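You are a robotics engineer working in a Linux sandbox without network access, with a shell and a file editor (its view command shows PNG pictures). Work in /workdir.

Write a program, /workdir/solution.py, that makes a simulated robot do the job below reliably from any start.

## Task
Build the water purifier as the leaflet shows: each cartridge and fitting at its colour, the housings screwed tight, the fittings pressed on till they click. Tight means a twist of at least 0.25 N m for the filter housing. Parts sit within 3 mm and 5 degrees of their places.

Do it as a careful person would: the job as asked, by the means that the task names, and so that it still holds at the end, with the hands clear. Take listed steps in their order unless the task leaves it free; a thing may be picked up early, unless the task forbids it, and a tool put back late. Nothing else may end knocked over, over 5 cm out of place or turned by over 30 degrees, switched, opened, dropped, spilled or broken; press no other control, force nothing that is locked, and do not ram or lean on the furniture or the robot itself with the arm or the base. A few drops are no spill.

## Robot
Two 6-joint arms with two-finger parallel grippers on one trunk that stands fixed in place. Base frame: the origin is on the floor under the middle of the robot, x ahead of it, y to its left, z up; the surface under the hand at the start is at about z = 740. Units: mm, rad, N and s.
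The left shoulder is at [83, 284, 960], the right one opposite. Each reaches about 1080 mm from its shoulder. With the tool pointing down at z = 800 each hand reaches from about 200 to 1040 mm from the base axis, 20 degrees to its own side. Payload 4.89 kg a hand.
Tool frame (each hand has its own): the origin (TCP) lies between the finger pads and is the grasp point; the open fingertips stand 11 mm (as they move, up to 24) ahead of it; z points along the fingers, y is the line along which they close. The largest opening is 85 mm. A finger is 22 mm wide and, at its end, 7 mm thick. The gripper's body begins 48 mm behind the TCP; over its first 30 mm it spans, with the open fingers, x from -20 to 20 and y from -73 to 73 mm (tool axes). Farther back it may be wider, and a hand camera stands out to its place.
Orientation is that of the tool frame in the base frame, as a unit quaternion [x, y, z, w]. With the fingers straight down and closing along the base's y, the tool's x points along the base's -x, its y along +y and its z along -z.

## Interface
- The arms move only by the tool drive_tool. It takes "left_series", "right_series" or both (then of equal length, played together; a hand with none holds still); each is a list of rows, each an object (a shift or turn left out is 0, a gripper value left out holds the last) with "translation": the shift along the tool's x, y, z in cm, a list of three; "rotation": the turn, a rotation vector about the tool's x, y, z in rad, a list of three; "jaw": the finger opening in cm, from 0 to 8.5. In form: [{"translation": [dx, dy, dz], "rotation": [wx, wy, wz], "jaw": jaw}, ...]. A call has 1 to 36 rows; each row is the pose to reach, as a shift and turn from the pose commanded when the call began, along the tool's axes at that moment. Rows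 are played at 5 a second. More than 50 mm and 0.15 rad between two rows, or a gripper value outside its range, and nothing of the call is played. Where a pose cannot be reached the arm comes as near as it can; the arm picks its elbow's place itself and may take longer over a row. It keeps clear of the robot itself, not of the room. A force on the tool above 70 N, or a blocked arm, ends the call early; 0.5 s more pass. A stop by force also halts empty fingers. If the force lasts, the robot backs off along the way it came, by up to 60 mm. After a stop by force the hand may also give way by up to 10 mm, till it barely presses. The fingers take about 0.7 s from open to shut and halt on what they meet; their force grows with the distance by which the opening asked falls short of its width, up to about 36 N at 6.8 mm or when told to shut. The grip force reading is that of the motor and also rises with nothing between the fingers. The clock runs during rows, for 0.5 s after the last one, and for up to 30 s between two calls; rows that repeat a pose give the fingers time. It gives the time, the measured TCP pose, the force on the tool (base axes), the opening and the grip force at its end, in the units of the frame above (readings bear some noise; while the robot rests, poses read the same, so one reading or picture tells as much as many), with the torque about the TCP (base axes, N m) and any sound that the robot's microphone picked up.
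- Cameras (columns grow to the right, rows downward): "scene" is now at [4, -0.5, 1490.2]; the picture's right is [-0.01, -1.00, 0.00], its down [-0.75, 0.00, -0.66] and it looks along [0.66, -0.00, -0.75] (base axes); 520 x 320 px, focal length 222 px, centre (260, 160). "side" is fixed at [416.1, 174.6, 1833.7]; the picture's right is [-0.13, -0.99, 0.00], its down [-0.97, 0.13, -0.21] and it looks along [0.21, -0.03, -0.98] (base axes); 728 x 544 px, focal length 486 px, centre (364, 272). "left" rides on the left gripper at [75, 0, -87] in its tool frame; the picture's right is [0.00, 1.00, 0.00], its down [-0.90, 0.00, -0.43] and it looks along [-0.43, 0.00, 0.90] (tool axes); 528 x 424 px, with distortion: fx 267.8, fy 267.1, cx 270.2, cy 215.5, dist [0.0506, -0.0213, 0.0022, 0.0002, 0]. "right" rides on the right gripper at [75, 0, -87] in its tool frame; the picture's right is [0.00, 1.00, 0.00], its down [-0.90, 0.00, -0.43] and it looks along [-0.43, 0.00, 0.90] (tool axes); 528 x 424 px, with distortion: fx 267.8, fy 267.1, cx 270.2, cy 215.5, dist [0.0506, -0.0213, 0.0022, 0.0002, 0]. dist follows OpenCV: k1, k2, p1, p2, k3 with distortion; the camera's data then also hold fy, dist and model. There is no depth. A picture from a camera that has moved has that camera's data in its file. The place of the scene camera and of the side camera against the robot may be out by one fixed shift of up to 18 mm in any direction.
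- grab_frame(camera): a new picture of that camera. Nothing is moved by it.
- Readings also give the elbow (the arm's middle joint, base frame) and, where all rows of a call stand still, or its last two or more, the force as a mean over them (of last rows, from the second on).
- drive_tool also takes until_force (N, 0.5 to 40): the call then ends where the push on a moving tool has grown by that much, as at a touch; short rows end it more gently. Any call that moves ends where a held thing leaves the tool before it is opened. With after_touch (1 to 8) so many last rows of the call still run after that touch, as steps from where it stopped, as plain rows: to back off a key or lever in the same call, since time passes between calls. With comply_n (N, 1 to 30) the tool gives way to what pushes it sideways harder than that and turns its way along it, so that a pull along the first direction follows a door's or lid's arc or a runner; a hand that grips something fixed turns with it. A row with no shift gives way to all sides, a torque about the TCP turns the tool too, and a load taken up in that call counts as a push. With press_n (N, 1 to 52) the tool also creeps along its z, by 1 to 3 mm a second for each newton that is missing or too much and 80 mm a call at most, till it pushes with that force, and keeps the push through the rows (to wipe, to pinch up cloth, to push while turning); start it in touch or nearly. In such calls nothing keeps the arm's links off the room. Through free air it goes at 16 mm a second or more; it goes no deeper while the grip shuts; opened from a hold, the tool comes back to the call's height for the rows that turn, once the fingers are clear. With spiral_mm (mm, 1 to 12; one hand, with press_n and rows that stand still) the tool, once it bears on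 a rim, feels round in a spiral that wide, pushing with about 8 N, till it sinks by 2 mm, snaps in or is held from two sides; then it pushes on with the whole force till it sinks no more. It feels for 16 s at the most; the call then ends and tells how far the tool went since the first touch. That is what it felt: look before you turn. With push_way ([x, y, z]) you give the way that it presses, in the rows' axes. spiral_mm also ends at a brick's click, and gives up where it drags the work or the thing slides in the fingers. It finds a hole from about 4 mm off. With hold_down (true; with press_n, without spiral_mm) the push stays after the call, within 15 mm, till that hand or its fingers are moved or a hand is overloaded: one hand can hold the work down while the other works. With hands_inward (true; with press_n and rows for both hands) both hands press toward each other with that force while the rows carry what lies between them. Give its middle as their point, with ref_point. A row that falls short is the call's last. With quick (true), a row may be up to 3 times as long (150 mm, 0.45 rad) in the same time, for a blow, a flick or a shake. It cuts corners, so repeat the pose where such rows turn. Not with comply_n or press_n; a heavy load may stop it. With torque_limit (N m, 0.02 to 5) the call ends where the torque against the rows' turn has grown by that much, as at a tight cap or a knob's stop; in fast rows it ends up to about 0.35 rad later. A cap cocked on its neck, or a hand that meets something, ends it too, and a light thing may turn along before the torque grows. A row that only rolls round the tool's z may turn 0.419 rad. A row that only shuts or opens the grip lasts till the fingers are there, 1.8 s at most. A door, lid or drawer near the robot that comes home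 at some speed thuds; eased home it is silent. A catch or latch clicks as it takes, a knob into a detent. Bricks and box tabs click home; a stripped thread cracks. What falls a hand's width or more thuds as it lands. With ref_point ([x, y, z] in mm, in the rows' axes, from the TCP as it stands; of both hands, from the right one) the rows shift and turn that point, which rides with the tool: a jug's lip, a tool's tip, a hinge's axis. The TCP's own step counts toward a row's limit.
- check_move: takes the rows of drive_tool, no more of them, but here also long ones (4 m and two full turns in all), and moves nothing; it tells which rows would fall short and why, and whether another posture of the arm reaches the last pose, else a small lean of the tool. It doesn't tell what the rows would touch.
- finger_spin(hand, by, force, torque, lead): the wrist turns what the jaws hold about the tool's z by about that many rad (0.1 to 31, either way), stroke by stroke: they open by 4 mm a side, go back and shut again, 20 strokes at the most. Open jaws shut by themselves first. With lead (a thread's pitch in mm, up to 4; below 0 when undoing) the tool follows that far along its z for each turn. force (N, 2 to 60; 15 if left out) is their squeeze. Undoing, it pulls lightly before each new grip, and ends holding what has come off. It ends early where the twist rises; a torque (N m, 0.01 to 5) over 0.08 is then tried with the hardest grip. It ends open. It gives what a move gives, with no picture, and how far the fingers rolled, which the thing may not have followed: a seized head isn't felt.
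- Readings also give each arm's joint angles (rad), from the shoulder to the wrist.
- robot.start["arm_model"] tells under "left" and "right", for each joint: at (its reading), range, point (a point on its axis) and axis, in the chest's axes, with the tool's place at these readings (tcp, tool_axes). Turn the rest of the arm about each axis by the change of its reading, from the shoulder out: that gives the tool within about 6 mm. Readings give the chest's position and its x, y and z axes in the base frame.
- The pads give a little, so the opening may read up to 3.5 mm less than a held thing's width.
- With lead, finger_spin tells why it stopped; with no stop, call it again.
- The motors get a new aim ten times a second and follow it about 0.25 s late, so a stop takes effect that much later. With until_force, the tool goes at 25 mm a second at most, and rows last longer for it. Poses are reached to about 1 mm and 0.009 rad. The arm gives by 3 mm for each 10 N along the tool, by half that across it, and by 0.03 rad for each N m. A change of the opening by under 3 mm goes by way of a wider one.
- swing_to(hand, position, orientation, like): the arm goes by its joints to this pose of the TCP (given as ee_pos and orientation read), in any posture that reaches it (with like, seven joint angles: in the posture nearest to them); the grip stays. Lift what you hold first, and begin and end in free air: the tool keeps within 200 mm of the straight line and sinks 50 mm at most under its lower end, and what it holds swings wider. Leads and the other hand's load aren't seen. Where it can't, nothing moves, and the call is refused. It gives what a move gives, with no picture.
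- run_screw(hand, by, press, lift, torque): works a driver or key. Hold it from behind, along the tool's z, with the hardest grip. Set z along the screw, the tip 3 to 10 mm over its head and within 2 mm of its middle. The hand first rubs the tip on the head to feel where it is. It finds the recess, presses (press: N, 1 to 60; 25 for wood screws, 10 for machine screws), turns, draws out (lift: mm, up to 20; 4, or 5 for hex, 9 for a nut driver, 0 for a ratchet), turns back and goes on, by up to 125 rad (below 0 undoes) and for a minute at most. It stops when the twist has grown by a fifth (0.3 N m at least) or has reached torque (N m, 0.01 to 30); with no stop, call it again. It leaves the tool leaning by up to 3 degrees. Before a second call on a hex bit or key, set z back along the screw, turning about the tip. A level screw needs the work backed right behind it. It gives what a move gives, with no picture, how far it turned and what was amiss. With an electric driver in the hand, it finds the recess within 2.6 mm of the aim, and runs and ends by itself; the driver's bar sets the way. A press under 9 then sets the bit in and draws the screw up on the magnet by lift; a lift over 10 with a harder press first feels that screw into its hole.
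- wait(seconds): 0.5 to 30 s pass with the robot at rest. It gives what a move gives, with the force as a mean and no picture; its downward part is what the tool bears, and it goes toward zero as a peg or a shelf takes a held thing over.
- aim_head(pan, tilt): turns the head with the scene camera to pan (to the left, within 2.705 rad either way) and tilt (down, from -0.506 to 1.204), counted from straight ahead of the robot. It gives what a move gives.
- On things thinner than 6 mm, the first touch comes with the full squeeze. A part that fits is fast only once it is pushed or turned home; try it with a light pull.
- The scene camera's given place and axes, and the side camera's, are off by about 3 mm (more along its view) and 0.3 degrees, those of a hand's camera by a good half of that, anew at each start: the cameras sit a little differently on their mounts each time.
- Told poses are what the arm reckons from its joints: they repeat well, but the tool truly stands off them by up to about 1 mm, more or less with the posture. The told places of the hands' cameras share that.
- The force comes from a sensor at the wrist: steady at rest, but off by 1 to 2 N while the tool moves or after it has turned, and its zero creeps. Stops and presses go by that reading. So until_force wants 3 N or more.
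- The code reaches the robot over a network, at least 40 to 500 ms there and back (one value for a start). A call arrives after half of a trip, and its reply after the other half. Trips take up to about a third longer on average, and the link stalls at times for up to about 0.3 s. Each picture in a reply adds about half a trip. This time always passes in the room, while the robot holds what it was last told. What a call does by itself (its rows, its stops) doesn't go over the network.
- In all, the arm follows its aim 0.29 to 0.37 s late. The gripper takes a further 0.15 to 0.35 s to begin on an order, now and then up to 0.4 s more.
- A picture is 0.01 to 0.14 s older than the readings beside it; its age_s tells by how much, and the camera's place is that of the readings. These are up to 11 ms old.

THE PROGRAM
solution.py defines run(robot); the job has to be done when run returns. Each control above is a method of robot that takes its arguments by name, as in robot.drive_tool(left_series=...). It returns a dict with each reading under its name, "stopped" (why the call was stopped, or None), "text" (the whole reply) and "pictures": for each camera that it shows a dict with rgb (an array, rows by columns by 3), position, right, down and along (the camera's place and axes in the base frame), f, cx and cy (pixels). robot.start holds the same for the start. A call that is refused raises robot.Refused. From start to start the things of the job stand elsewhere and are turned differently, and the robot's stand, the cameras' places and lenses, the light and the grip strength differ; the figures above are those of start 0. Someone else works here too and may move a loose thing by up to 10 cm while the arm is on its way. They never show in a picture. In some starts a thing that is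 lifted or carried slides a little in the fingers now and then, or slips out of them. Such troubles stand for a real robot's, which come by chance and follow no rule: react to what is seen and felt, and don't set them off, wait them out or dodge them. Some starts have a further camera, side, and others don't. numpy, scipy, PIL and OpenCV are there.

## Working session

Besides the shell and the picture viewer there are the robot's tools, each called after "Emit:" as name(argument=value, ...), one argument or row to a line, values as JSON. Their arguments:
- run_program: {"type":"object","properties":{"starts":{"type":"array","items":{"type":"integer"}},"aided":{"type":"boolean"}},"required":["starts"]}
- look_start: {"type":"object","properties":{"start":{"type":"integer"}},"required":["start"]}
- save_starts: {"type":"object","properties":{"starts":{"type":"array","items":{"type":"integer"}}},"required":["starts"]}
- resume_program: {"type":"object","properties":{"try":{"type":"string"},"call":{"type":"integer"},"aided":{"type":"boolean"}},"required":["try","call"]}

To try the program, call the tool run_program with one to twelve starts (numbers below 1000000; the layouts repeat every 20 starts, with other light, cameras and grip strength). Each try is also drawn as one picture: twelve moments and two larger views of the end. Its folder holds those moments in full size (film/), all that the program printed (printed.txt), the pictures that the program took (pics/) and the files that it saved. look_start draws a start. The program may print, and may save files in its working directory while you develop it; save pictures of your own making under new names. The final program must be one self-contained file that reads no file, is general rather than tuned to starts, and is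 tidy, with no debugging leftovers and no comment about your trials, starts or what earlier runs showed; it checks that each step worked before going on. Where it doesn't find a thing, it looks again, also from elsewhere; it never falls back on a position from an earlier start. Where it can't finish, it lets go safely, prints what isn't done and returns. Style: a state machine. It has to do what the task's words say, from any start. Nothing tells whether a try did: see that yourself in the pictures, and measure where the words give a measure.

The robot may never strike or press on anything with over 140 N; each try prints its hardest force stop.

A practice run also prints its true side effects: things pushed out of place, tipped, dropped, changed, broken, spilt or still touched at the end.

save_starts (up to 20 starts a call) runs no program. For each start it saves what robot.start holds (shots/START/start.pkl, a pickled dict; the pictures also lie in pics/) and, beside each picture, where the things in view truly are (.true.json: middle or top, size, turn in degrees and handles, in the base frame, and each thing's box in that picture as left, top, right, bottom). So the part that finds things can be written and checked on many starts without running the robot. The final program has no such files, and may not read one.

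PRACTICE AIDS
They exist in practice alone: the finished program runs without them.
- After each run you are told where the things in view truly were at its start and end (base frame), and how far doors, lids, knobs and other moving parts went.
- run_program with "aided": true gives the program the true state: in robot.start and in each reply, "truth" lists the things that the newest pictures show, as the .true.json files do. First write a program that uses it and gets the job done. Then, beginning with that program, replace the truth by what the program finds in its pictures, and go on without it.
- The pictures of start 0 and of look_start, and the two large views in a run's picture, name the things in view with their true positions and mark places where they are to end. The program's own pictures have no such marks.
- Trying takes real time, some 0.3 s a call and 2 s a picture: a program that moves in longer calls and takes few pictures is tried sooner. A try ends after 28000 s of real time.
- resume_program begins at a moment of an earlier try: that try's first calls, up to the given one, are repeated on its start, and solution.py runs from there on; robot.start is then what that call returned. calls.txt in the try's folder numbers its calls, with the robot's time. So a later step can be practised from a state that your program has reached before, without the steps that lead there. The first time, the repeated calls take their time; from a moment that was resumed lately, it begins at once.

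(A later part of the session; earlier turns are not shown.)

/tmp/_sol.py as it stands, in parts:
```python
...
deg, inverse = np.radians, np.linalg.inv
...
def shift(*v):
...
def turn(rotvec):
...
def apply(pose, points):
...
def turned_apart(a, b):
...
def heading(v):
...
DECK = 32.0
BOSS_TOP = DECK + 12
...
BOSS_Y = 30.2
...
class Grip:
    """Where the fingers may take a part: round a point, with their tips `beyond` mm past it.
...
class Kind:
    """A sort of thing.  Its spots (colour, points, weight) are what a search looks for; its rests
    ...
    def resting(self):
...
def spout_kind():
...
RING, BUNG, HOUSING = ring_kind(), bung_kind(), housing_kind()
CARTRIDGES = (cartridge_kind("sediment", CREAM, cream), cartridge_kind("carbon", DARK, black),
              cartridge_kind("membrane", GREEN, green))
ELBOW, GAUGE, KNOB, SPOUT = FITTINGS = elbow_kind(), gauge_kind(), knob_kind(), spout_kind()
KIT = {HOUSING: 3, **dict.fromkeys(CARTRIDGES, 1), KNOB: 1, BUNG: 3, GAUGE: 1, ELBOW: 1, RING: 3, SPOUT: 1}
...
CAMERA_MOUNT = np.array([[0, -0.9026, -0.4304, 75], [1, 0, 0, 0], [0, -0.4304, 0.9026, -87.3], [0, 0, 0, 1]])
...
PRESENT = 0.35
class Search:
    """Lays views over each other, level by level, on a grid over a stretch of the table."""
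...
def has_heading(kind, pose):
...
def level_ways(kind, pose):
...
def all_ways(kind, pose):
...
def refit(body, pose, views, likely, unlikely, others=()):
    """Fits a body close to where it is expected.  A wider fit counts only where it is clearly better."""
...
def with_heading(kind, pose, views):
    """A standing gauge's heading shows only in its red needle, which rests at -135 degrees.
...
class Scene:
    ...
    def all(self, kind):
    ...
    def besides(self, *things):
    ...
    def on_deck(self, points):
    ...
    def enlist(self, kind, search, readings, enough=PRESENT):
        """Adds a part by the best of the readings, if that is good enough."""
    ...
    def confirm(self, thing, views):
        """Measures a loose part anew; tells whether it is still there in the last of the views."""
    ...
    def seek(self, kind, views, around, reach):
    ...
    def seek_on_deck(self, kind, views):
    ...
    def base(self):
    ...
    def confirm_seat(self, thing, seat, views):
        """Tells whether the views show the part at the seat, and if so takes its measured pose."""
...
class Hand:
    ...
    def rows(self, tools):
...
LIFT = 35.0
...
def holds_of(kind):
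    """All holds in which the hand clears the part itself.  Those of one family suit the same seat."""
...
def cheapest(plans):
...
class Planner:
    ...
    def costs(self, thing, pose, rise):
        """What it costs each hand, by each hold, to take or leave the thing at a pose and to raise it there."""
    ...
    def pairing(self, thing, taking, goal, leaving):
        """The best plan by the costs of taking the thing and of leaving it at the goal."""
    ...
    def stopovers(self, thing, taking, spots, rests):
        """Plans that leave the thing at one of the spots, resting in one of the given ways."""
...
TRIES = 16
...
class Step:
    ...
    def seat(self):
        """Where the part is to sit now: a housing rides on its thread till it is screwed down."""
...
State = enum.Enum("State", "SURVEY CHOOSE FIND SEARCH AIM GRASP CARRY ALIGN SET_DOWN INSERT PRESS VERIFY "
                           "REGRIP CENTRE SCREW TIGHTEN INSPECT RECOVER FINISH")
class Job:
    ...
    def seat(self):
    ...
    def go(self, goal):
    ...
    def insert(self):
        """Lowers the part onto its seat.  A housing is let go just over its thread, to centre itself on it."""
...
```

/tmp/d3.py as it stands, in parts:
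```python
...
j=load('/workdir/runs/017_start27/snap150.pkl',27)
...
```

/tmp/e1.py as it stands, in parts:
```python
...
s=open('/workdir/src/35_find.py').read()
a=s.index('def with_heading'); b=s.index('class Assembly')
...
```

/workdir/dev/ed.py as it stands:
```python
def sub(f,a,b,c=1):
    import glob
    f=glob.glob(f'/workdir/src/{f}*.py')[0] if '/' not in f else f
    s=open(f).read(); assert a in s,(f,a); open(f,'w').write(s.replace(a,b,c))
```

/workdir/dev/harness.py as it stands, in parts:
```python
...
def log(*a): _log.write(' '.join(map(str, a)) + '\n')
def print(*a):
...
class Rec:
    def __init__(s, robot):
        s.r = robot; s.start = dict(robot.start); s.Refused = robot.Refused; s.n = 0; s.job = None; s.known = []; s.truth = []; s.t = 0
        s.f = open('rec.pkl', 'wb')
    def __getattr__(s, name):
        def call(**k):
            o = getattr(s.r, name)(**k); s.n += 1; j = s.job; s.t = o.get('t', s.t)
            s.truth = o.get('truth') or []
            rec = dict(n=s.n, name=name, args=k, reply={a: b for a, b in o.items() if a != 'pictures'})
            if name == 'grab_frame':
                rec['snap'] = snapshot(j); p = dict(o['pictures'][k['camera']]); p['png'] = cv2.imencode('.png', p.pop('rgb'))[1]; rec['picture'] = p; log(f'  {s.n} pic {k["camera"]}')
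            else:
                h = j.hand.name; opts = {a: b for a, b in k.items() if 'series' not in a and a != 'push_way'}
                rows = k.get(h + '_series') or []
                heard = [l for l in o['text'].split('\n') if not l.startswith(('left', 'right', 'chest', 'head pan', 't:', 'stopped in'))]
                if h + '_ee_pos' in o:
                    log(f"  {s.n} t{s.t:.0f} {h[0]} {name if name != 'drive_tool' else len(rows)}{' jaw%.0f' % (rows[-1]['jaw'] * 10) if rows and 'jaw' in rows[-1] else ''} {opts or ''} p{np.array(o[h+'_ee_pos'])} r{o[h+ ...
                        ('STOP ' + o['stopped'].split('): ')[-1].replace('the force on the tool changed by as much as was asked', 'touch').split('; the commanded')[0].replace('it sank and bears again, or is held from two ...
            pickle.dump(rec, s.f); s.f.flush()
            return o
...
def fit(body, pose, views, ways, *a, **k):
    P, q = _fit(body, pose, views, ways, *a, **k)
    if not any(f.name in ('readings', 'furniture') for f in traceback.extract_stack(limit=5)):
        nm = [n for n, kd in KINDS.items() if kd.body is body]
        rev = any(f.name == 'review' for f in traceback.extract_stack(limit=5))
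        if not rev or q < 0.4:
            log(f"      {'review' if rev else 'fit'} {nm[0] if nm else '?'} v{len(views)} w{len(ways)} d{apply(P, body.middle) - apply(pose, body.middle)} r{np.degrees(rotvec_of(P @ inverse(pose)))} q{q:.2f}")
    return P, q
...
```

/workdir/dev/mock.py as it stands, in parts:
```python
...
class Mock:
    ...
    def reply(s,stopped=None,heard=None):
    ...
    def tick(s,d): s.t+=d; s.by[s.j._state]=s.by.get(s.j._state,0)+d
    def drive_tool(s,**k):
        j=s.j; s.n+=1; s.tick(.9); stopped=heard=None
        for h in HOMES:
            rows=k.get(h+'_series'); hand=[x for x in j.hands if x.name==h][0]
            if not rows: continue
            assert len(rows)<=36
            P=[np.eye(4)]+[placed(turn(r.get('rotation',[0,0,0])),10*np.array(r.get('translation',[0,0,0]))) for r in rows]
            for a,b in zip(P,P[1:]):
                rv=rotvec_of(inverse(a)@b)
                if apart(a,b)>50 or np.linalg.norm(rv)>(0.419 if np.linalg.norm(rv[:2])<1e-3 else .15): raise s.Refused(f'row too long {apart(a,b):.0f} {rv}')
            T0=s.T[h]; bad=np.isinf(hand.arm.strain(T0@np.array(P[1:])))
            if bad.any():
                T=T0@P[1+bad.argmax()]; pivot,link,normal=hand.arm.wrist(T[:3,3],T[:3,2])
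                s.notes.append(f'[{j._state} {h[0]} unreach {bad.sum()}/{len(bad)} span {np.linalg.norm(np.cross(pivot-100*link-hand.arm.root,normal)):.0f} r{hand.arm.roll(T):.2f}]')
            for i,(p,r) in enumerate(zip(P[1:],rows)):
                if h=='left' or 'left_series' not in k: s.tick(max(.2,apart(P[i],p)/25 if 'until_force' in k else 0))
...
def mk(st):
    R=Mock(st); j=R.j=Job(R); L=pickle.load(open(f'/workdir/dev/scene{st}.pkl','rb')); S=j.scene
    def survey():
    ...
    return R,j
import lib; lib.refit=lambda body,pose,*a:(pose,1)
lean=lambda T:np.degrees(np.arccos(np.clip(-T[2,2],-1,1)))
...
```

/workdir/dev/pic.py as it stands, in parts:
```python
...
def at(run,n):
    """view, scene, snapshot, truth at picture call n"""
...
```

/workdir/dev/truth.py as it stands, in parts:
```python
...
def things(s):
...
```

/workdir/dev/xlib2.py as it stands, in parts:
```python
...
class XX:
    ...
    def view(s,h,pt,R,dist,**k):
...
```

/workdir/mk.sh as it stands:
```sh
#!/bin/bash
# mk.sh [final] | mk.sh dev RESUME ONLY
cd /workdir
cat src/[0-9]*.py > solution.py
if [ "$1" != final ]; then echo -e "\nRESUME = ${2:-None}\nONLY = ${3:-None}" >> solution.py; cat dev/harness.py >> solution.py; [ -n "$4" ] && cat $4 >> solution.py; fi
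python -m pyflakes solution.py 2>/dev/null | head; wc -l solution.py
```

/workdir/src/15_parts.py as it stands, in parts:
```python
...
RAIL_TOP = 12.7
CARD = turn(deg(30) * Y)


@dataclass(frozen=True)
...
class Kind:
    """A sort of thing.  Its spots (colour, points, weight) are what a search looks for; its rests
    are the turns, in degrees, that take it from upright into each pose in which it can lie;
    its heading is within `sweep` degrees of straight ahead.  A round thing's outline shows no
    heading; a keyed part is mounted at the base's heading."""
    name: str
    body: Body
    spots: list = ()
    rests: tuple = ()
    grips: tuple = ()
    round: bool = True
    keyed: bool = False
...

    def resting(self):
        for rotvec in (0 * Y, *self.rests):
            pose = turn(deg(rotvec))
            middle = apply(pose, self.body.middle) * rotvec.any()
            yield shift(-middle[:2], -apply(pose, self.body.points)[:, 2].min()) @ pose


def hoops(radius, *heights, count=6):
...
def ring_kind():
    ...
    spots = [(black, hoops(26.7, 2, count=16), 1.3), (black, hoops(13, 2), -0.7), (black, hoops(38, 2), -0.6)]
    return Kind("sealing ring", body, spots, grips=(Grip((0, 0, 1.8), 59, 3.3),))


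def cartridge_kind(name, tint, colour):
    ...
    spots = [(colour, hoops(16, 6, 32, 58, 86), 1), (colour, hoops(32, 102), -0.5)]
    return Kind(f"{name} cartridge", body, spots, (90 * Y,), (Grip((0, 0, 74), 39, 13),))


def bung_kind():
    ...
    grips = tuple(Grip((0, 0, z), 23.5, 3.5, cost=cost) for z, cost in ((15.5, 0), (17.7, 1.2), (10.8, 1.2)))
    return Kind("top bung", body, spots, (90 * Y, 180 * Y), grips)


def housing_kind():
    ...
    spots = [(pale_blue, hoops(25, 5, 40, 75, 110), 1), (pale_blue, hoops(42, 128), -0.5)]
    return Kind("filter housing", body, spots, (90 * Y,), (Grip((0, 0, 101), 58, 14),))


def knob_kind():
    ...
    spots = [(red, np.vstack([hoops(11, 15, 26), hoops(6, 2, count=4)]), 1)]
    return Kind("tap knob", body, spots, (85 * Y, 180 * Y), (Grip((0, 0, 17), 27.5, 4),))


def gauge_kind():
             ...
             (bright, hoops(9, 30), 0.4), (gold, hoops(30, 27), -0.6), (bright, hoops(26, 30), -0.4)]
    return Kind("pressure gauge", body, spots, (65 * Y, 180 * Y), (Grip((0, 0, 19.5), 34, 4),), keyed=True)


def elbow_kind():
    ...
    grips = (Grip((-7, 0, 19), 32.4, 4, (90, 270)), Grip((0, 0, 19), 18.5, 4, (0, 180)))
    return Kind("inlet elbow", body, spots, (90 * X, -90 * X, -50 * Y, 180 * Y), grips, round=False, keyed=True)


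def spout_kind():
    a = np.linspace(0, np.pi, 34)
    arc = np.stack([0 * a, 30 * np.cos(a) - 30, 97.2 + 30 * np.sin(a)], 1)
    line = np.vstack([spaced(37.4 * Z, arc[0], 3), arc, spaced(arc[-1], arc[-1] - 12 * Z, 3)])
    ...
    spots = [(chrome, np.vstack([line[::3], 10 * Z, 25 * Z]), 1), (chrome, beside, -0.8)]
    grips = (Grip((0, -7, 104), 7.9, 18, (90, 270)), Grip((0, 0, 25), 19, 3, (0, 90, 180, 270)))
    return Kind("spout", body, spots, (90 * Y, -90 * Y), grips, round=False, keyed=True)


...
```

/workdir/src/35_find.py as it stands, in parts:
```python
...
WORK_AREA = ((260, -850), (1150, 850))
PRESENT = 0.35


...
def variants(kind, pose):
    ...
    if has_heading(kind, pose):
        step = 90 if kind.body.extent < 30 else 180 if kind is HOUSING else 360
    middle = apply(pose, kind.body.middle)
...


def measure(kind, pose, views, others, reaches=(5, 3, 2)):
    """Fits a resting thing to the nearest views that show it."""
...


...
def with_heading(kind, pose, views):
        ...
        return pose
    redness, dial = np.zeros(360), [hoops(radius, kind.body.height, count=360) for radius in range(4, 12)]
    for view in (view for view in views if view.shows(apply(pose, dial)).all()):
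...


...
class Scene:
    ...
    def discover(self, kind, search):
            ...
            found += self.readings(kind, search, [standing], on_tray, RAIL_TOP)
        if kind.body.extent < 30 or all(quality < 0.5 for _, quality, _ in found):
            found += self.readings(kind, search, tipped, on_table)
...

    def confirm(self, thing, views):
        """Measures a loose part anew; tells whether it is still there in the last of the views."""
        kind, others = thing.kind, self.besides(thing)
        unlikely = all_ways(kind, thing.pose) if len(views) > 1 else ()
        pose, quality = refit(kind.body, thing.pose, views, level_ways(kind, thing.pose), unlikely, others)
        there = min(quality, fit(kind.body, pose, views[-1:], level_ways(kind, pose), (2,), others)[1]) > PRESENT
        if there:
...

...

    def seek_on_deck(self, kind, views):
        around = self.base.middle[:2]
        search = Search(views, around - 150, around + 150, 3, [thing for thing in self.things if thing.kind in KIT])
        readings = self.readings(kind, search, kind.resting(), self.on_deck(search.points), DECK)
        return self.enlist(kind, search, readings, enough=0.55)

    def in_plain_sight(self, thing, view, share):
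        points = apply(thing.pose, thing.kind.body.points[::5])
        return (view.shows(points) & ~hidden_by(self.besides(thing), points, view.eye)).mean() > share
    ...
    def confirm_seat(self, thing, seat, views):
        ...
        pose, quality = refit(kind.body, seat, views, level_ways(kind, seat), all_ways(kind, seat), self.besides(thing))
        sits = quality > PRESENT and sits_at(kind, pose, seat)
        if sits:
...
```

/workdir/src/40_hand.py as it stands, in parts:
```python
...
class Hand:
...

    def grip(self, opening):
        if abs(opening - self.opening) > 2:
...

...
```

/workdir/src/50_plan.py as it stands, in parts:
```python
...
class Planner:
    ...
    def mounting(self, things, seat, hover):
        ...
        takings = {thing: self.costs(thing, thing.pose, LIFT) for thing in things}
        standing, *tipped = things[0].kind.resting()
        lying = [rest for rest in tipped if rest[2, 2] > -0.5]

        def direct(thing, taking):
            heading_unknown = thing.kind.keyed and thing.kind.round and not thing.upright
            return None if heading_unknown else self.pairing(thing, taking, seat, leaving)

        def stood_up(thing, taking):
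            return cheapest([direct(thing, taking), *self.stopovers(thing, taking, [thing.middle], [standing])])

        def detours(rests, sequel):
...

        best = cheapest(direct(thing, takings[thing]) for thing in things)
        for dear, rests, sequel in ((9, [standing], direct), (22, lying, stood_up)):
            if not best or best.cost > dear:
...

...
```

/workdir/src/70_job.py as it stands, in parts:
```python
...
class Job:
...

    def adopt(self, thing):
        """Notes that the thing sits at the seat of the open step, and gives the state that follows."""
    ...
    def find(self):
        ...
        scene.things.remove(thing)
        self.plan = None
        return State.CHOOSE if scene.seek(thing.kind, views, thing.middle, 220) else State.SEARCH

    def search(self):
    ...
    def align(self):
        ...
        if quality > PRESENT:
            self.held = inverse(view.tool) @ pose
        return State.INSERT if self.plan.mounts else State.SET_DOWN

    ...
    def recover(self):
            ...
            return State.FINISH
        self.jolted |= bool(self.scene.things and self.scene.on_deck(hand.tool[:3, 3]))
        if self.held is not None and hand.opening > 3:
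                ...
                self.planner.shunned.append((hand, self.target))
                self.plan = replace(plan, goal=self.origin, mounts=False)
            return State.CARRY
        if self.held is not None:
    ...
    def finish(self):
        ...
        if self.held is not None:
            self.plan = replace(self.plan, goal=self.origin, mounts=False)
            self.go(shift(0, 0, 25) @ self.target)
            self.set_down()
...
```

```bash
cd /workdir && cat > /tmp/e2.py <<'E'
import sys; sys.path.insert(0,'/workdir/dev')
from ed import sub
sub('15','''    """A sort of thing.  Its spots (colour, points, weight) are what a search looks for; its rests
    are the turns, in degrees, that take it from upright into each pose in which it can lie;
    its heading is within `sweep` degrees of straight ahead.  A round thing's outline shows no
    heading; a keyed part is mounted at the base's heading."""
    name: str
    body: Body
    spots: list = ()
    rests: tuple = ()
    grips: tuple = ()
''','''    """A sort of thing.  Its spots (colour, points, weight) are what a search looks for.  Each of its
    rests, standing first, tells which way of it then points up (tilt from z and heading, in degrees).
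    A true fit of it has at least the quality `sure`.  A round thing's outline shows no heading;
    a keyed part is mounted at the base's heading; `sweep` bounds the headings that are searched."""
    name: str
    body: Body
    spots: list
    rests: tuple = ((0, 0),)
    grips: tuple = ()
    sure: float = PRESENT
''')
sub('15','''        for rotvec in (0 * Y, *self.rests):
            pose = turn(deg(rotvec))
            middle = apply(pose, self.body.middle) * rotvec.any()
            yield shift(-middle[:2], -apply(pose, self.body.points)[:, 2].min()) @ pose

''','''        for tilt, way in self.rests:
            pose = turn(-deg(tilt) * Y) @ turn(-deg(way) * Z)
            middle = apply(pose, self.body.middle) * (tilt > 20)
            yield shift(-middle[:2], -apply(pose, self.body.points)[:, 2].min()) @ pose

    @property
    def small(self):
        return self.body.extent < 30


def tilted(*tilts):
    return tuple((tilt, 0) for tilt in tilts)

''')
sub('15','CARD = turn(deg(30) * Y)\n','CARD = turn(deg(30) * Y)\nPRESENT = 0.35\n')
sub('35','PRESENT = 0.35\n','')
sub('15','grips=(Grip((0, 0, 1.8), 59, 3.3),))','grips=(Grip((0, 0, 1.8), 59, 3.3),), sure=0.5)')
sub('15','(90 * Y,), (Grip((0, 0, 74), 39, 13),))','tilted(0, 90), (Grip((0, 0, 74), 39, 13),), sure=0.55)')
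sub('15','(90 * Y, 180 * Y), grips)','tilted(0, 56, 90, 180), grips, sure=0.77)')
sub('15','(90 * Y,), (Grip((0, 0, 101)','tilted(0, 90), (Grip((0, 0, 101)')
sub('15','(85 * Y, 180 * Y)','tilted(0, 71, 90, 180)')
sub('15','(65 * Y, 180 * Y)','tilted(0, 64, 90, 180)')
sub('15','''    return Kind("inlet elbow", body, spots, (90 * X, -90 * X, -50 * Y, 180 * Y), grips,''','''    rests = (*tilted(0, 50, 180), (90, 81), (90, -81))
    return Kind("inlet elbow", body, spots, rests, grips,''')
sub('15','''def spout_kind():
''','''def spout_kind():
    """The spout stands only on its peg in a tray, and leans there; by one grip its bend hides its foot."""
''')
sub('15','''    grips = (Grip((0, -7, 104), 7.9, 18, (90, 270)), Grip((0, 0, 25), 19, 3, (0, 90, 180, 270)))
    return Kind("spout", body, spots, (90 * Y, -90 * Y), grips,''','''    grips = (Grip((0, -7, 104), 7.9, 18, (270,)), Grip((0, -7, 104), 7.9, 18, (90,), cost=2),
             Grip((0, 0, 25), 19, 3, (0, 90, 180, 270)))
    return Kind("spout", body, spots, ((4, 90), (90, 5), (90, 175)), grips,''')
sub('35','step = 90 if kind.body.extent < 30 else','step = 90 if kind.small else')
sub('35','if kind.body.extent < 30 or all','if kind.small or all')
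sub('35','''def measure(kind,''','''def postures(kind, pose):
    """All the ways in which a part might rest where it seems to have this pose."""
    middle, floor = apply(pose, kind.body.middle), apply(pose, kind.body.points)[:, 2].min()
    return [shift(middle[:2], floor) @ turn(deg(angle) * Z) @ rest
            for rest in kind.resting() for angle in range(0, 360, 60 if has_heading(kind, rest) else 360)]


def measure(kind,''')
sub('35','''        kind, others = thing.kind, self.besides(thing)
        unlikely = all_ways(kind, thing.pose) if len(views) > 1 else ()
        pose, quality = refit(kind.body, thing.pose, views, level_ways(kind, thing.pose), unlikely, others)
''','''        kind, pose, others = thing.kind, thing.pose, self.besides(thing)
        if kind.small:
            pose, quality = measure(kind, pose, views, others)
            rivals = [measure(kind, other, views, others) for other in postures(kind, pose) if 0.2 < quality < 0.8]
            pose = max([(pose, quality + 0.1), *rivals], key=lambda entry: entry[1])[0]
        unlikely = all_ways(kind, pose) if len(views) > 1 else ()
        pose, quality = refit(kind.body, pose, views, level_ways(kind, pose), unlikely, others)
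''')
sub('35','''    def seek_on_deck(self, kind, views):
        around = self.base.middle[:2]
        search = Search(views, around - 150, around + 150, 3, [thing for thing in self.things if thing.kind in KIT])
        readings = self.readings(kind, search, kind.resting(), self.on_deck(search.points), DECK)
        return self.enlist(kind, search, readings, enough=0.55)
''','''    def seek_on_deck(self, kind, views):
        """Looks for a part on the base, on a boss or on a cartridge."""
        around = self.base.middle[:2]
        search = Search(views, around - 150, around + 150, 3, self.all(kind))
        readings = [reading for height in (DECK, BOSS_TOP, BOSS_TOP + CARTRIDGES[0].body.height)
                    for reading in self.readings(kind, search, kind.resting(), self.on_deck(search.points), height)]
        return self.enlist(kind, search, readings, enough=0.5)
''')
sub('35','sits = quality > PRESENT and','sits = quality > kind.sure and')
sub('35','for radius in range(4, 12)]','for radius in range(3, 10)]')
sub('50','''        standing, *tipped = things[0].kind.resting()
        lying = [rest for rest in tipped if rest[2, 2] > -0.5]

        def direct(thing, taking):
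            heading_unknown = thing.kind.keyed and thing.kind.round and not thing.upright
            return None if heading_unknown else self.pairing(thing, taking, seat, leaving)

        def stood_up(thing, taking):
            return cheapest([direct(thing, taking), *self.stopovers(thing, taking, [thing.middle], [standing])])
''','''        kind = things[0].kind
        standing = [np.eye(4)] * (kind is not SPOUT)
        lying = [rest for rest in kind.resting() if abs(rest[2, 2]) < 0.6][:2 - kind.round]

        def direct(thing, taking):
            heading_unsure = kind.keyed and standing and not thing.upright
            return None if heading_unsure else self.pairing(thing, taking, seat, leaving)

        def stood_up(thing, taking):
            return cheapest([direct(thing, taking), *self.stopovers(thing, taking, [thing.middle], standing)])
''')
sub('50','((9, [standing], direct)','((9, standing, direct)')
sub('70','''        return State.CHOOSE if scene.seek(thing.kind, views, thing.middle, 220) else State.SEARCH''','''        found = scene.seek(thing.kind, views, thing.middle, 220) or scene.seek_on_deck(thing.kind, views)
        return State.CHOOSE if found else State.SEARCH''')
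sub('70','''            self.held = inverse(view.tool) @ pose
''','''            self.held = inverse(view.tool) @ with_heading(thing.kind, pose, views)
        if self.plan.mounts and turned_apart(self.target, view.tool) > deg(20):
            return self.put_back()
''')
sub('70','''    def adopt(self, thing):''','''    def put_back(self):
        """Makes the place from which the held part was taken its goal, and gives the state that follows."""
        self.plan = replace(self.plan, goal=self.origin, mounts=False)
        return State.CARRY

    def adopt(self, thing):''')
sub('70','''                self.plan = replace(plan, goal=self.origin, mounts=False)
            return State.CARRY''','''                return self.put_back()
            return State.CARRY''')
sub('70','''            self.plan = replace(self.plan, goal=self.origin, mounts=False)
            self.go(shift(0, 0, 25)''','''            self.put_back()
            self.go(shift(0, 0, 25)''')
sub('70','''        self.jolted |= bool''','''        hand.pause()
        self.jolted |= bool''')
sub('40','''    def grip(self, opening):''','''    def pause(self):
        self.reply = self.robot.wait(seconds=1)

    def grip(self, opening):''')
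# harness: slip injector
sub('/workdir/dev/harness.py','''            o = getattr(s.r, name)(**k); s.n += 1; j = s.job;''','''            j = s.job; key = j.hand.name + '_series' if j else ''
            if name == 'drive_tool' and getattr(j, '_state', '') == 'carry' and j.steps.index(j.step) in s.slips and len(k[key]) > 3:
                s.slips.remove(j.steps.index(j.step)); cut = s.rng.integers(3, len(k[key]) + 1); rows = k[key] = k[key][:cut]
                for row in rows[-3:]: row['jaw'] = (j.hand.opening + 10) / 10
                s.r.drive_tool(**k); s.n += 1; o = dict(s.r.drive_tool(**{key: [{'jaw': 0}]})); o['stopped'] = 'INJECTED slip'
            else: o = getattr(s.r, name)(**k)
            s.n += 1;''')
sub('/workdir/dev/harness.py','''        s.f = open('rec.pkl', 'wb')''','''        s.f = open('rec.pkl', 'wb')
        s.rng = np.random.default_rng(int(sum(int(p['rgb'].sum()) for p in s.start.get('pictures', {}).values())))
        s.slips = [int(s.rng.choice(g)) for g in globals().get('SLIPS', ())]; log('SLIPS', s.slips)''')
sub('/workdir/dev/harness.py',"('readings', 'furniture')","('readings', 'furniture', '<listcomp>', 'with_heading')")
sub('/workdir/dev/mock.py','''    def drive_tool(s,**k):''','''    def wait(s,**k): return s.reply()
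    def drive_tool(s,**k):''')
sub('/workdir/dev/mock.py','lib.refit=lambda body,pose,*a:(pose,1)','lib.refit=lambda body,pose,*a:(pose,1); lib.with_heading=lambda k,p,v:p')
E
python /tmp/e2.py; ./mk.sh dev; python --version; cat > /tmp/t1.py <<'E'
import sys; sys.path.insert(0,'/workdir/dev')
from pic import *
print([ (h.cost, apply(h.pose@CAMERA_MOUNT,[0,0,0])) for h in holds_of(SPOUT) if h.pose[2,2]<-.999])
run='019_start44'
for ns in ((147,149),(151,),(151,153),(166,168)):
    A=[at(run,n) for n in ns]; V=[a[0] for a in A]; _,S,sn,T=A[-1]; t=S.things[sn['target']]; t0=time.time()
    if ns[0]==151: ok=S.confirm(t,V)
    else:
        if ns[0]==166: print(S.confirm_seat(t,S.base.pose@shift(84.5,BOSS_Y,124),V))
        S.things.remove(t); t=ok=S.seek(BUNG,V,t.middle,220) or S.seek_on_deck(BUNG,V)
    print(ns,bool(ok),t and (t.middle,np.degrees(np.arccos(t.pose[2,2])),measure(BUNG,t.pose,V,S.besides(t))[1]),time.time()-t0)
E
OMP_NUM_THREADS=1 python /tmp/t1.py
```

```text
2098 solution.py
Python 3.13.15
[(0.0, array([  0.  ,  68.  , 197.77])), (2, array([ -0.  , -82.  , 197.77]))]
(147, 149) True (array([595.76, 385.63, 753.69]), np.float64(56.0), 0.8738519868086351) 0.5944011211395264
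(151,) True (array([595.91, 385.96, 753.69]), np.float64(56.0), 0.9272076549196357) 0.38237428665161133
(151, 153) True (array([595.91, 385.82, 753.69]), np.float64(56.0), 0.9160033406588759) 0.7800471782684326
False
(166, 168) True (array([629.58,  64.85, 884.29]), np.float64(56.0), 0.7634282052555305) 2.698408365249634
```

```bash
cd /workdir && cat > /tmp/e3.py <<'E'
import sys; sys.path.insert(0,'/workdir/dev')
from ed import sub
sub('50','if abs(rest[2, 2]) < 0.6][:2 - kind.round]','if abs(rest[2, 2]) < 0.1]')
sub('35','''        search = Search(views, around - 150, around + 150, 3, self.all(kind))
''','''        known = [thing for thing in self.things if thing.kind in KIT and thing.kind not in CARTRIDGES]
        search = Search(views, around - 150, around + 150, 3, known)
''')
sub('35','enough=0.5)','enough=0.6 if kind.small else 0.42)')
sub('70','''        self.plan = None
        found = scene.seek(thing.kind, views, thing.middle, 220) or scene.seek_on_deck(thing.kind, views)
        return State.CHOOSE if found else State.SEARCH''','''        self.plan = None
        found = scene.seek(thing.kind, views, thing.middle, 220) or scene.seek_on_deck(thing.kind, views)
        return State.CHOOSE if found and self.tries < TRIES / 2 else State.SEARCH''')
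sub('/workdir/dev/harness.py',"""if not any(f.name in ('readings', 'furniture', '<listcomp>', 'with_heading') for f in traceback.extract_stack(limit=5)):""","""st = [f.name for f in traceback.extract_stack(limit=5)]
    if not ({'readings', 'furniture', 'with_heading'} & set(st) or 'measure' in st and 'confirm' in st):""")
E
python /tmp/e3.py; echo 'SLIPS = ((3,4,5),(0,1,2,6,7,8,6,7,8),(9,10,11),(12,13),(14,15))' > dev/slips.py; ./mk.sh dev None None dev/slips.py; cd dev; OMP_NUM_THREADS=1 timeout 570 python mock.py 2>&1 | cut -c1-260
```

```text
2101 solution.py
22 cpu10 t766 n256 riR4 riR4 riR4 caR0 caR0 caR3(10,10) buR4 buR4 buR8(10,10) hoR0 sR5 hoR3(10,10) sR5 hoL6(30,30) sR5 knR3 gaR0 spR4 elR2 
21 cpu11 t652 n216 riL3 riL4 riL4 caR0 caR0 caR0 buR4 buL4 buL6 hoL0 sL5 hoL0 sL5 hoL0 sL5 not TRAY])
  File "/tmp/_sol.py", line 850, in __init__
    self.open = [view.free.astype(np.float32) for view in views]
                 ^^^^^^^^^
AttributeError: 'FV' object has no attribute 'free'
 
23 cpu8 t786 n262 riL3 riR4 riR4 caR0 caR0 caR0 buR4 buL5 buR7 hoR0 sR5 hoR1 sR5 hoL4(20,20) sR5 knR0 gaR0 spR4 elR3 
24 cpu8 t786 n262 riR4 riR4 riL4 caR0 caR0 caR0 buR4 buL4 buL5 hoL0 sL5 hoL0 sL5 hoL0 sL5 knL0 gaR1 spL1 elL2 
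26 cpu7 t777 n260 riR3 riR4 riR4 caR0 caR0 caR0 buR4 buL4 buL8(10,10) hoL0 sL5 hoL0 sL5 hoL4(20,20) sR5 knR1 gaR2 spR2 elR2 
25 cpu13 t811 n270 riR3 riR4 riL4 caR0 caR0 caR0 buR4 buR4 buR4 hoR0 sR5 hoL0 sL5 hoL0 sL5 knL1 gaR10(20,45)>[ 892. -440.] gaR0 spL3(10,10) elR2 
27 cpu14 t807 n266 riR3 riR4 riR4 caR0 caR0 caR0 buL4 buL6 buL16(45,45)>[436.   4.] buL4 hoL0 sL5 hoL0 sL5 hoL0 sL5 knR2(10,10) gaR1 spR1 elR4 
28 cpu11 t826 n273 riR4 riR4 riR4 caR0 caR0 caR2(10,10) buR4 buL5 buL8>[748. -56.] buR4 hoR0 sR5 hoL2(10,10) sR5 hoL6(30,30) sR5 knR2 gaR1 spR1 elR2 
29 cpu9 t774 n257 riR4 riR4 riL4 caR1 caR0 caR0 buL4 buL4 buL5 hoL0 sL5 hoL0 sL5 hoL0 sL5 knL2(10,10) gaR3 spR5 elR2 
30 cpu10 t785 n260 riR3 riR3 riR4 caR0 caR0 caR0 buR4 buL4 buL6 hoR1 sR5 hoL1 sL5 hoL0 sL5 knL1 gaR2 spR1 elR2 
31 cpu13 t787 n261 riR3 riR4 riL4 caR0 caR0 caR0 buL4 buL7(10,10) buL9(10,10) hoL0 sL5 hoL0 sL5 hoL0 sL5 knL0 gaL1 spL2 elL2 
32 cpu16 t814 n272 riL4 riR4 riR4 caR0 caR0 caR0 buR4 buR4 buL9>[628.   4.] buR4 hoL1 sL5 hoL2(10,10) sR4 hoR2(10,10) sR5 knR0 gaR1 spR4 elR3 
33 cpu9 t783 n258 riR3 riR4 riR4 caR0 caR0 caR0 buR4 buL4 buL5 hoR0 sR5 hoR0 sR5 hoR0 sR5 knL1 gaR1 spR1 elR3(10,10) 
34 cpu11 t317 n98 riR4 riR3 riL4 caR0 caR0 caR0 buR7 buL8 not TRAY])
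  File "/tmp/_sol.py", line 850, in __init__
    self.open = [view.free.astype(np.float32) for view in views]
                 ^^^^^^^^^
AttributeError: 'FV' object has no attribute 'free'
 
35 cpu14 t785 n261 riL3 riL4 riL4 caR0 caR0 caR0 buR4 buR4 buL6 hoL0 sL5 hoL0 sL5 hoL0 sL5 knR1 gaR0 spR2 elL9(20,20) 
36 cpu9 t767 n256 riR4 riR4 riR4 caR0 caR0 caR0 buL4 buL4 buL4 hoL0 sL5 hoL0 sL5 hoL0 sL5 knL0 gaL1 spL2 elR2 
37 cpu9 t765 n258 riR3 riR4 riR4 caR0 caR0 caR0 buR4 buR4 buR6 hoR0 sR5 hoR0 sR5 hoR0 sR5 knR0 gaR0 spR2 elL2(10,10) 
38 cpu10 t310 n98 riR3 riR3 riL4 caL0 caR0 caR0 buL4 buL5 not TRAY])
  File "/tmp/_sol.py", line 850, in __init__
    self.open = [view.free.astype(np.float32) for view in views]
                 ^^^^^^^^^
AttributeError: 'FV' object has no attribute 'free'
 
40 cpu9 t765 n257 riL3 riL4 riL4 caR1 caR0 caR0 buR4 buR4 buL4 hoL0 sL5 hoL0 sL5 hoL0 sL5 knL0 gaR3(10,10) spR4 elR2 
39 cpu14 t904 n295 riL4 riR4 riL8>[688.  16.] riR4 caR2(10,10) caR1 caR0 buR7(10,10) buR4 buL11(10,10)>[ 604. -152.] buR4 hoL2(10,10) sL0 hoL4(20,20) sR4 hoR4(20,20) sR5 knR0 gaR0 spR4 elR2(10,10) 
```

```bash
cd /workdir/dev && cat > /tmp/t2.py <<'E'
import sys; sys.path.insert(0,'/workdir/dev')
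from lib import *
for r in BUNG.resting(): print(r[2], r[:3,3])
E
python /tmp/t2.py; grep -n "def mounting" -A32 ../src/50_plan.py
```

```text
[0. 0. 1. 0.] [0. 0. 0.]
[0.83 0.   0.56 3.98] [8.46 0.   3.98]
[ 1.    0.    0.   11.75] [10.2   0.   11.75]
[ 0.   0.  -1.  20.4] [ 0.   0.  20.4]
157:    def mounting(self, things, seat, hover):
158-        """The best next move that brings one of the things to the seat, or nearer to it."""
159-        leaving = self.costs(things[0], seat, hover)
160-        takings = {thing: self.costs(thing, thing.pose, LIFT) for thing in things}
161-        kind = things[0].kind
162-        standing = [np.eye(4)] * (kind is not SPOUT)
163-        lying = [rest for rest in kind.resting() if abs(rest[2, 2]) < 0.1]
164-
165-        def direct(thing, taking):
166-            heading_unsure = kind.keyed and standing and not thing.upright
167-            return None if heading_unsure else self.pairing(thing, taking, seat, leaving)
168-
169-        def stood_up(thing, taking):
170-            return cheapest([direct(thing, taking), *self.stopovers(thing, taking, [thing.middle], standing)])
171-
172-        def detours(rests, sequel):
173-            for thing in (thing for thing in things if np.isfinite(takings[thing].min())):
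174-                spots, pose = self.free_spots(thing, (thing.middle + seat[:3, 3]) / 2), thing.pose
175-                for plan in self.stopovers(thing, takings[thing], spots, rests):
176-                    thing.pose = plan.goal
177-                    onward = sequel(thing, self.costs(thing, plan.goal, LIFT))
178-                    thing.pose = pose
179-                    yield onward and replace(plan, cost=plan.cost + onward.cost)
180-
181-        best = cheapest(direct(thing, takings[thing]) for thing in things)
182-        for dear, rests, sequel in ((9, standing, direct), (22, lying, stood_up)):
183-            if not best or best.cost > dear:
184-                best = cheapest([best, *detours(rests, sequel)])
185-        return best or self.clearing(things)
186-
187-    def clearing(self, things):
188-        """A plan that takes away the nearest loose part that stands in the way of one of the things."""
189-        def gap(other):
```

```bash
cd /workdir && cat > /tmp/e4.py <<'E'
import sys; sys.path.insert(0,'/workdir/dev')
from ed import sub
sub('50','grip.cost, 360 * family + angle * kind.keyed)','grip.cost, family)')
sub('50','Those of one family suit the same seat.','Those of one family differ only in their heading.')
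sub('50','''    def pairing(self, thing, taking, goal, leaving):''','''    def pairing(self, thing, taking, goal, leaving, mounts=True):''')
sub('50','''        alike = np.eye(len(holds)) if has_heading(thing.kind, goal) else families[:, None] == families
        first, second = np.nonzero(alike)
''','''        any_heading = thing.kind.round and not (mounts and thing.kind.keyed)
        first, second = np.nonzero(families[:, None] == families if any_heading else np.eye(len(holds)))
''')
sub('50','goal @ seated.pose @ inverse(hold.pose)))','goal @ seated.pose @ inverse(hold.pose), mounts))')
sub('50','45 if thing.kind.keyed or has_heading','45 if has_heading')
sub('50','''self.costs(thing, goal, LIFT))
                    if plan:
                        yield replace(plan, cost=plan.cost + 4, mounts=False)''','''self.costs(thing, goal, LIFT), mounts=False)
                    if plan:
                        yield replace(plan, cost=plan.cost + 4)''')
E
python /tmp/e4.py; ./mk.sh dev None None dev/slips.py; cd dev; OMP_NUM_THREADS=1 timeout 570 python mock.py 21 25 34 38 27 39 2>&1 | cut -c1-260
```

```text
2101 solution.py
25 cpu13 t811 n270 riR3 riR4 riL4 caR0 caR0 caR0 buR4 buR4 buR4 hoR0 sR5 hoL0 sL5 hoL0 sL5 knL1 gaR10(20,45)>[ 892. -440.] gaR0 spL3(10,10) elR2 
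21 cpu18 t814 n268 riL3 riL4 riL4 caR0 caR0 caR0 buR4 buL4 buL6 hoL0 sL5 hoL0 sL5 hoL0 sL5 knL20(45,45)>[508.  90.] knL8(45,45) gaL1 spL3(10,10) elL2(10,10) 
34 cpu43 t870 n281 riR4 riR3 riL4 caR0 caR0 caR0 buR7 buL8 buL17>[412. 114.] buR15(45,45)>[412.  88.] buR4 hoL0 sL5 hoL0 sL5 hoL0 sL5 knL0 gaL0 spL1 elL2(10,10) 
38 cpu47 t877 n280 riR3 riR3 riL4 caL0 caR0 caR0 buL4 buL5 buL16>[ 470. -104.] buL15(45,45)>[ 460. -104.] buL4 hoL0 sL5 hoL0 sL5 hoL0 sL5 knR4 gaR1 spR5 elR3 
27 cpu14 t807 n266 riR3 riR4 riR4 caR0 caR0 caR0 buL4 buL6 buL16(45,45)>[436.   4.] buL4 hoL0 sL5 hoL0 sL5 hoL0 sL5 knR2(10,10) gaR1 spR1 elR4 
39 cpu14 t904 n295 riL4 riR4 riL8>[688.  16.] riR4 caR2(10,10) caR1 caR0 buR7(10,10) buR4 buL11(10,10)>[ 604. -152.] buR4 hoL2(10,10) sL0 hoL4(20,20) sR4 hoR4(20,20) sR5 knR0 gaR0 spR4 elR2(10,10) 
```

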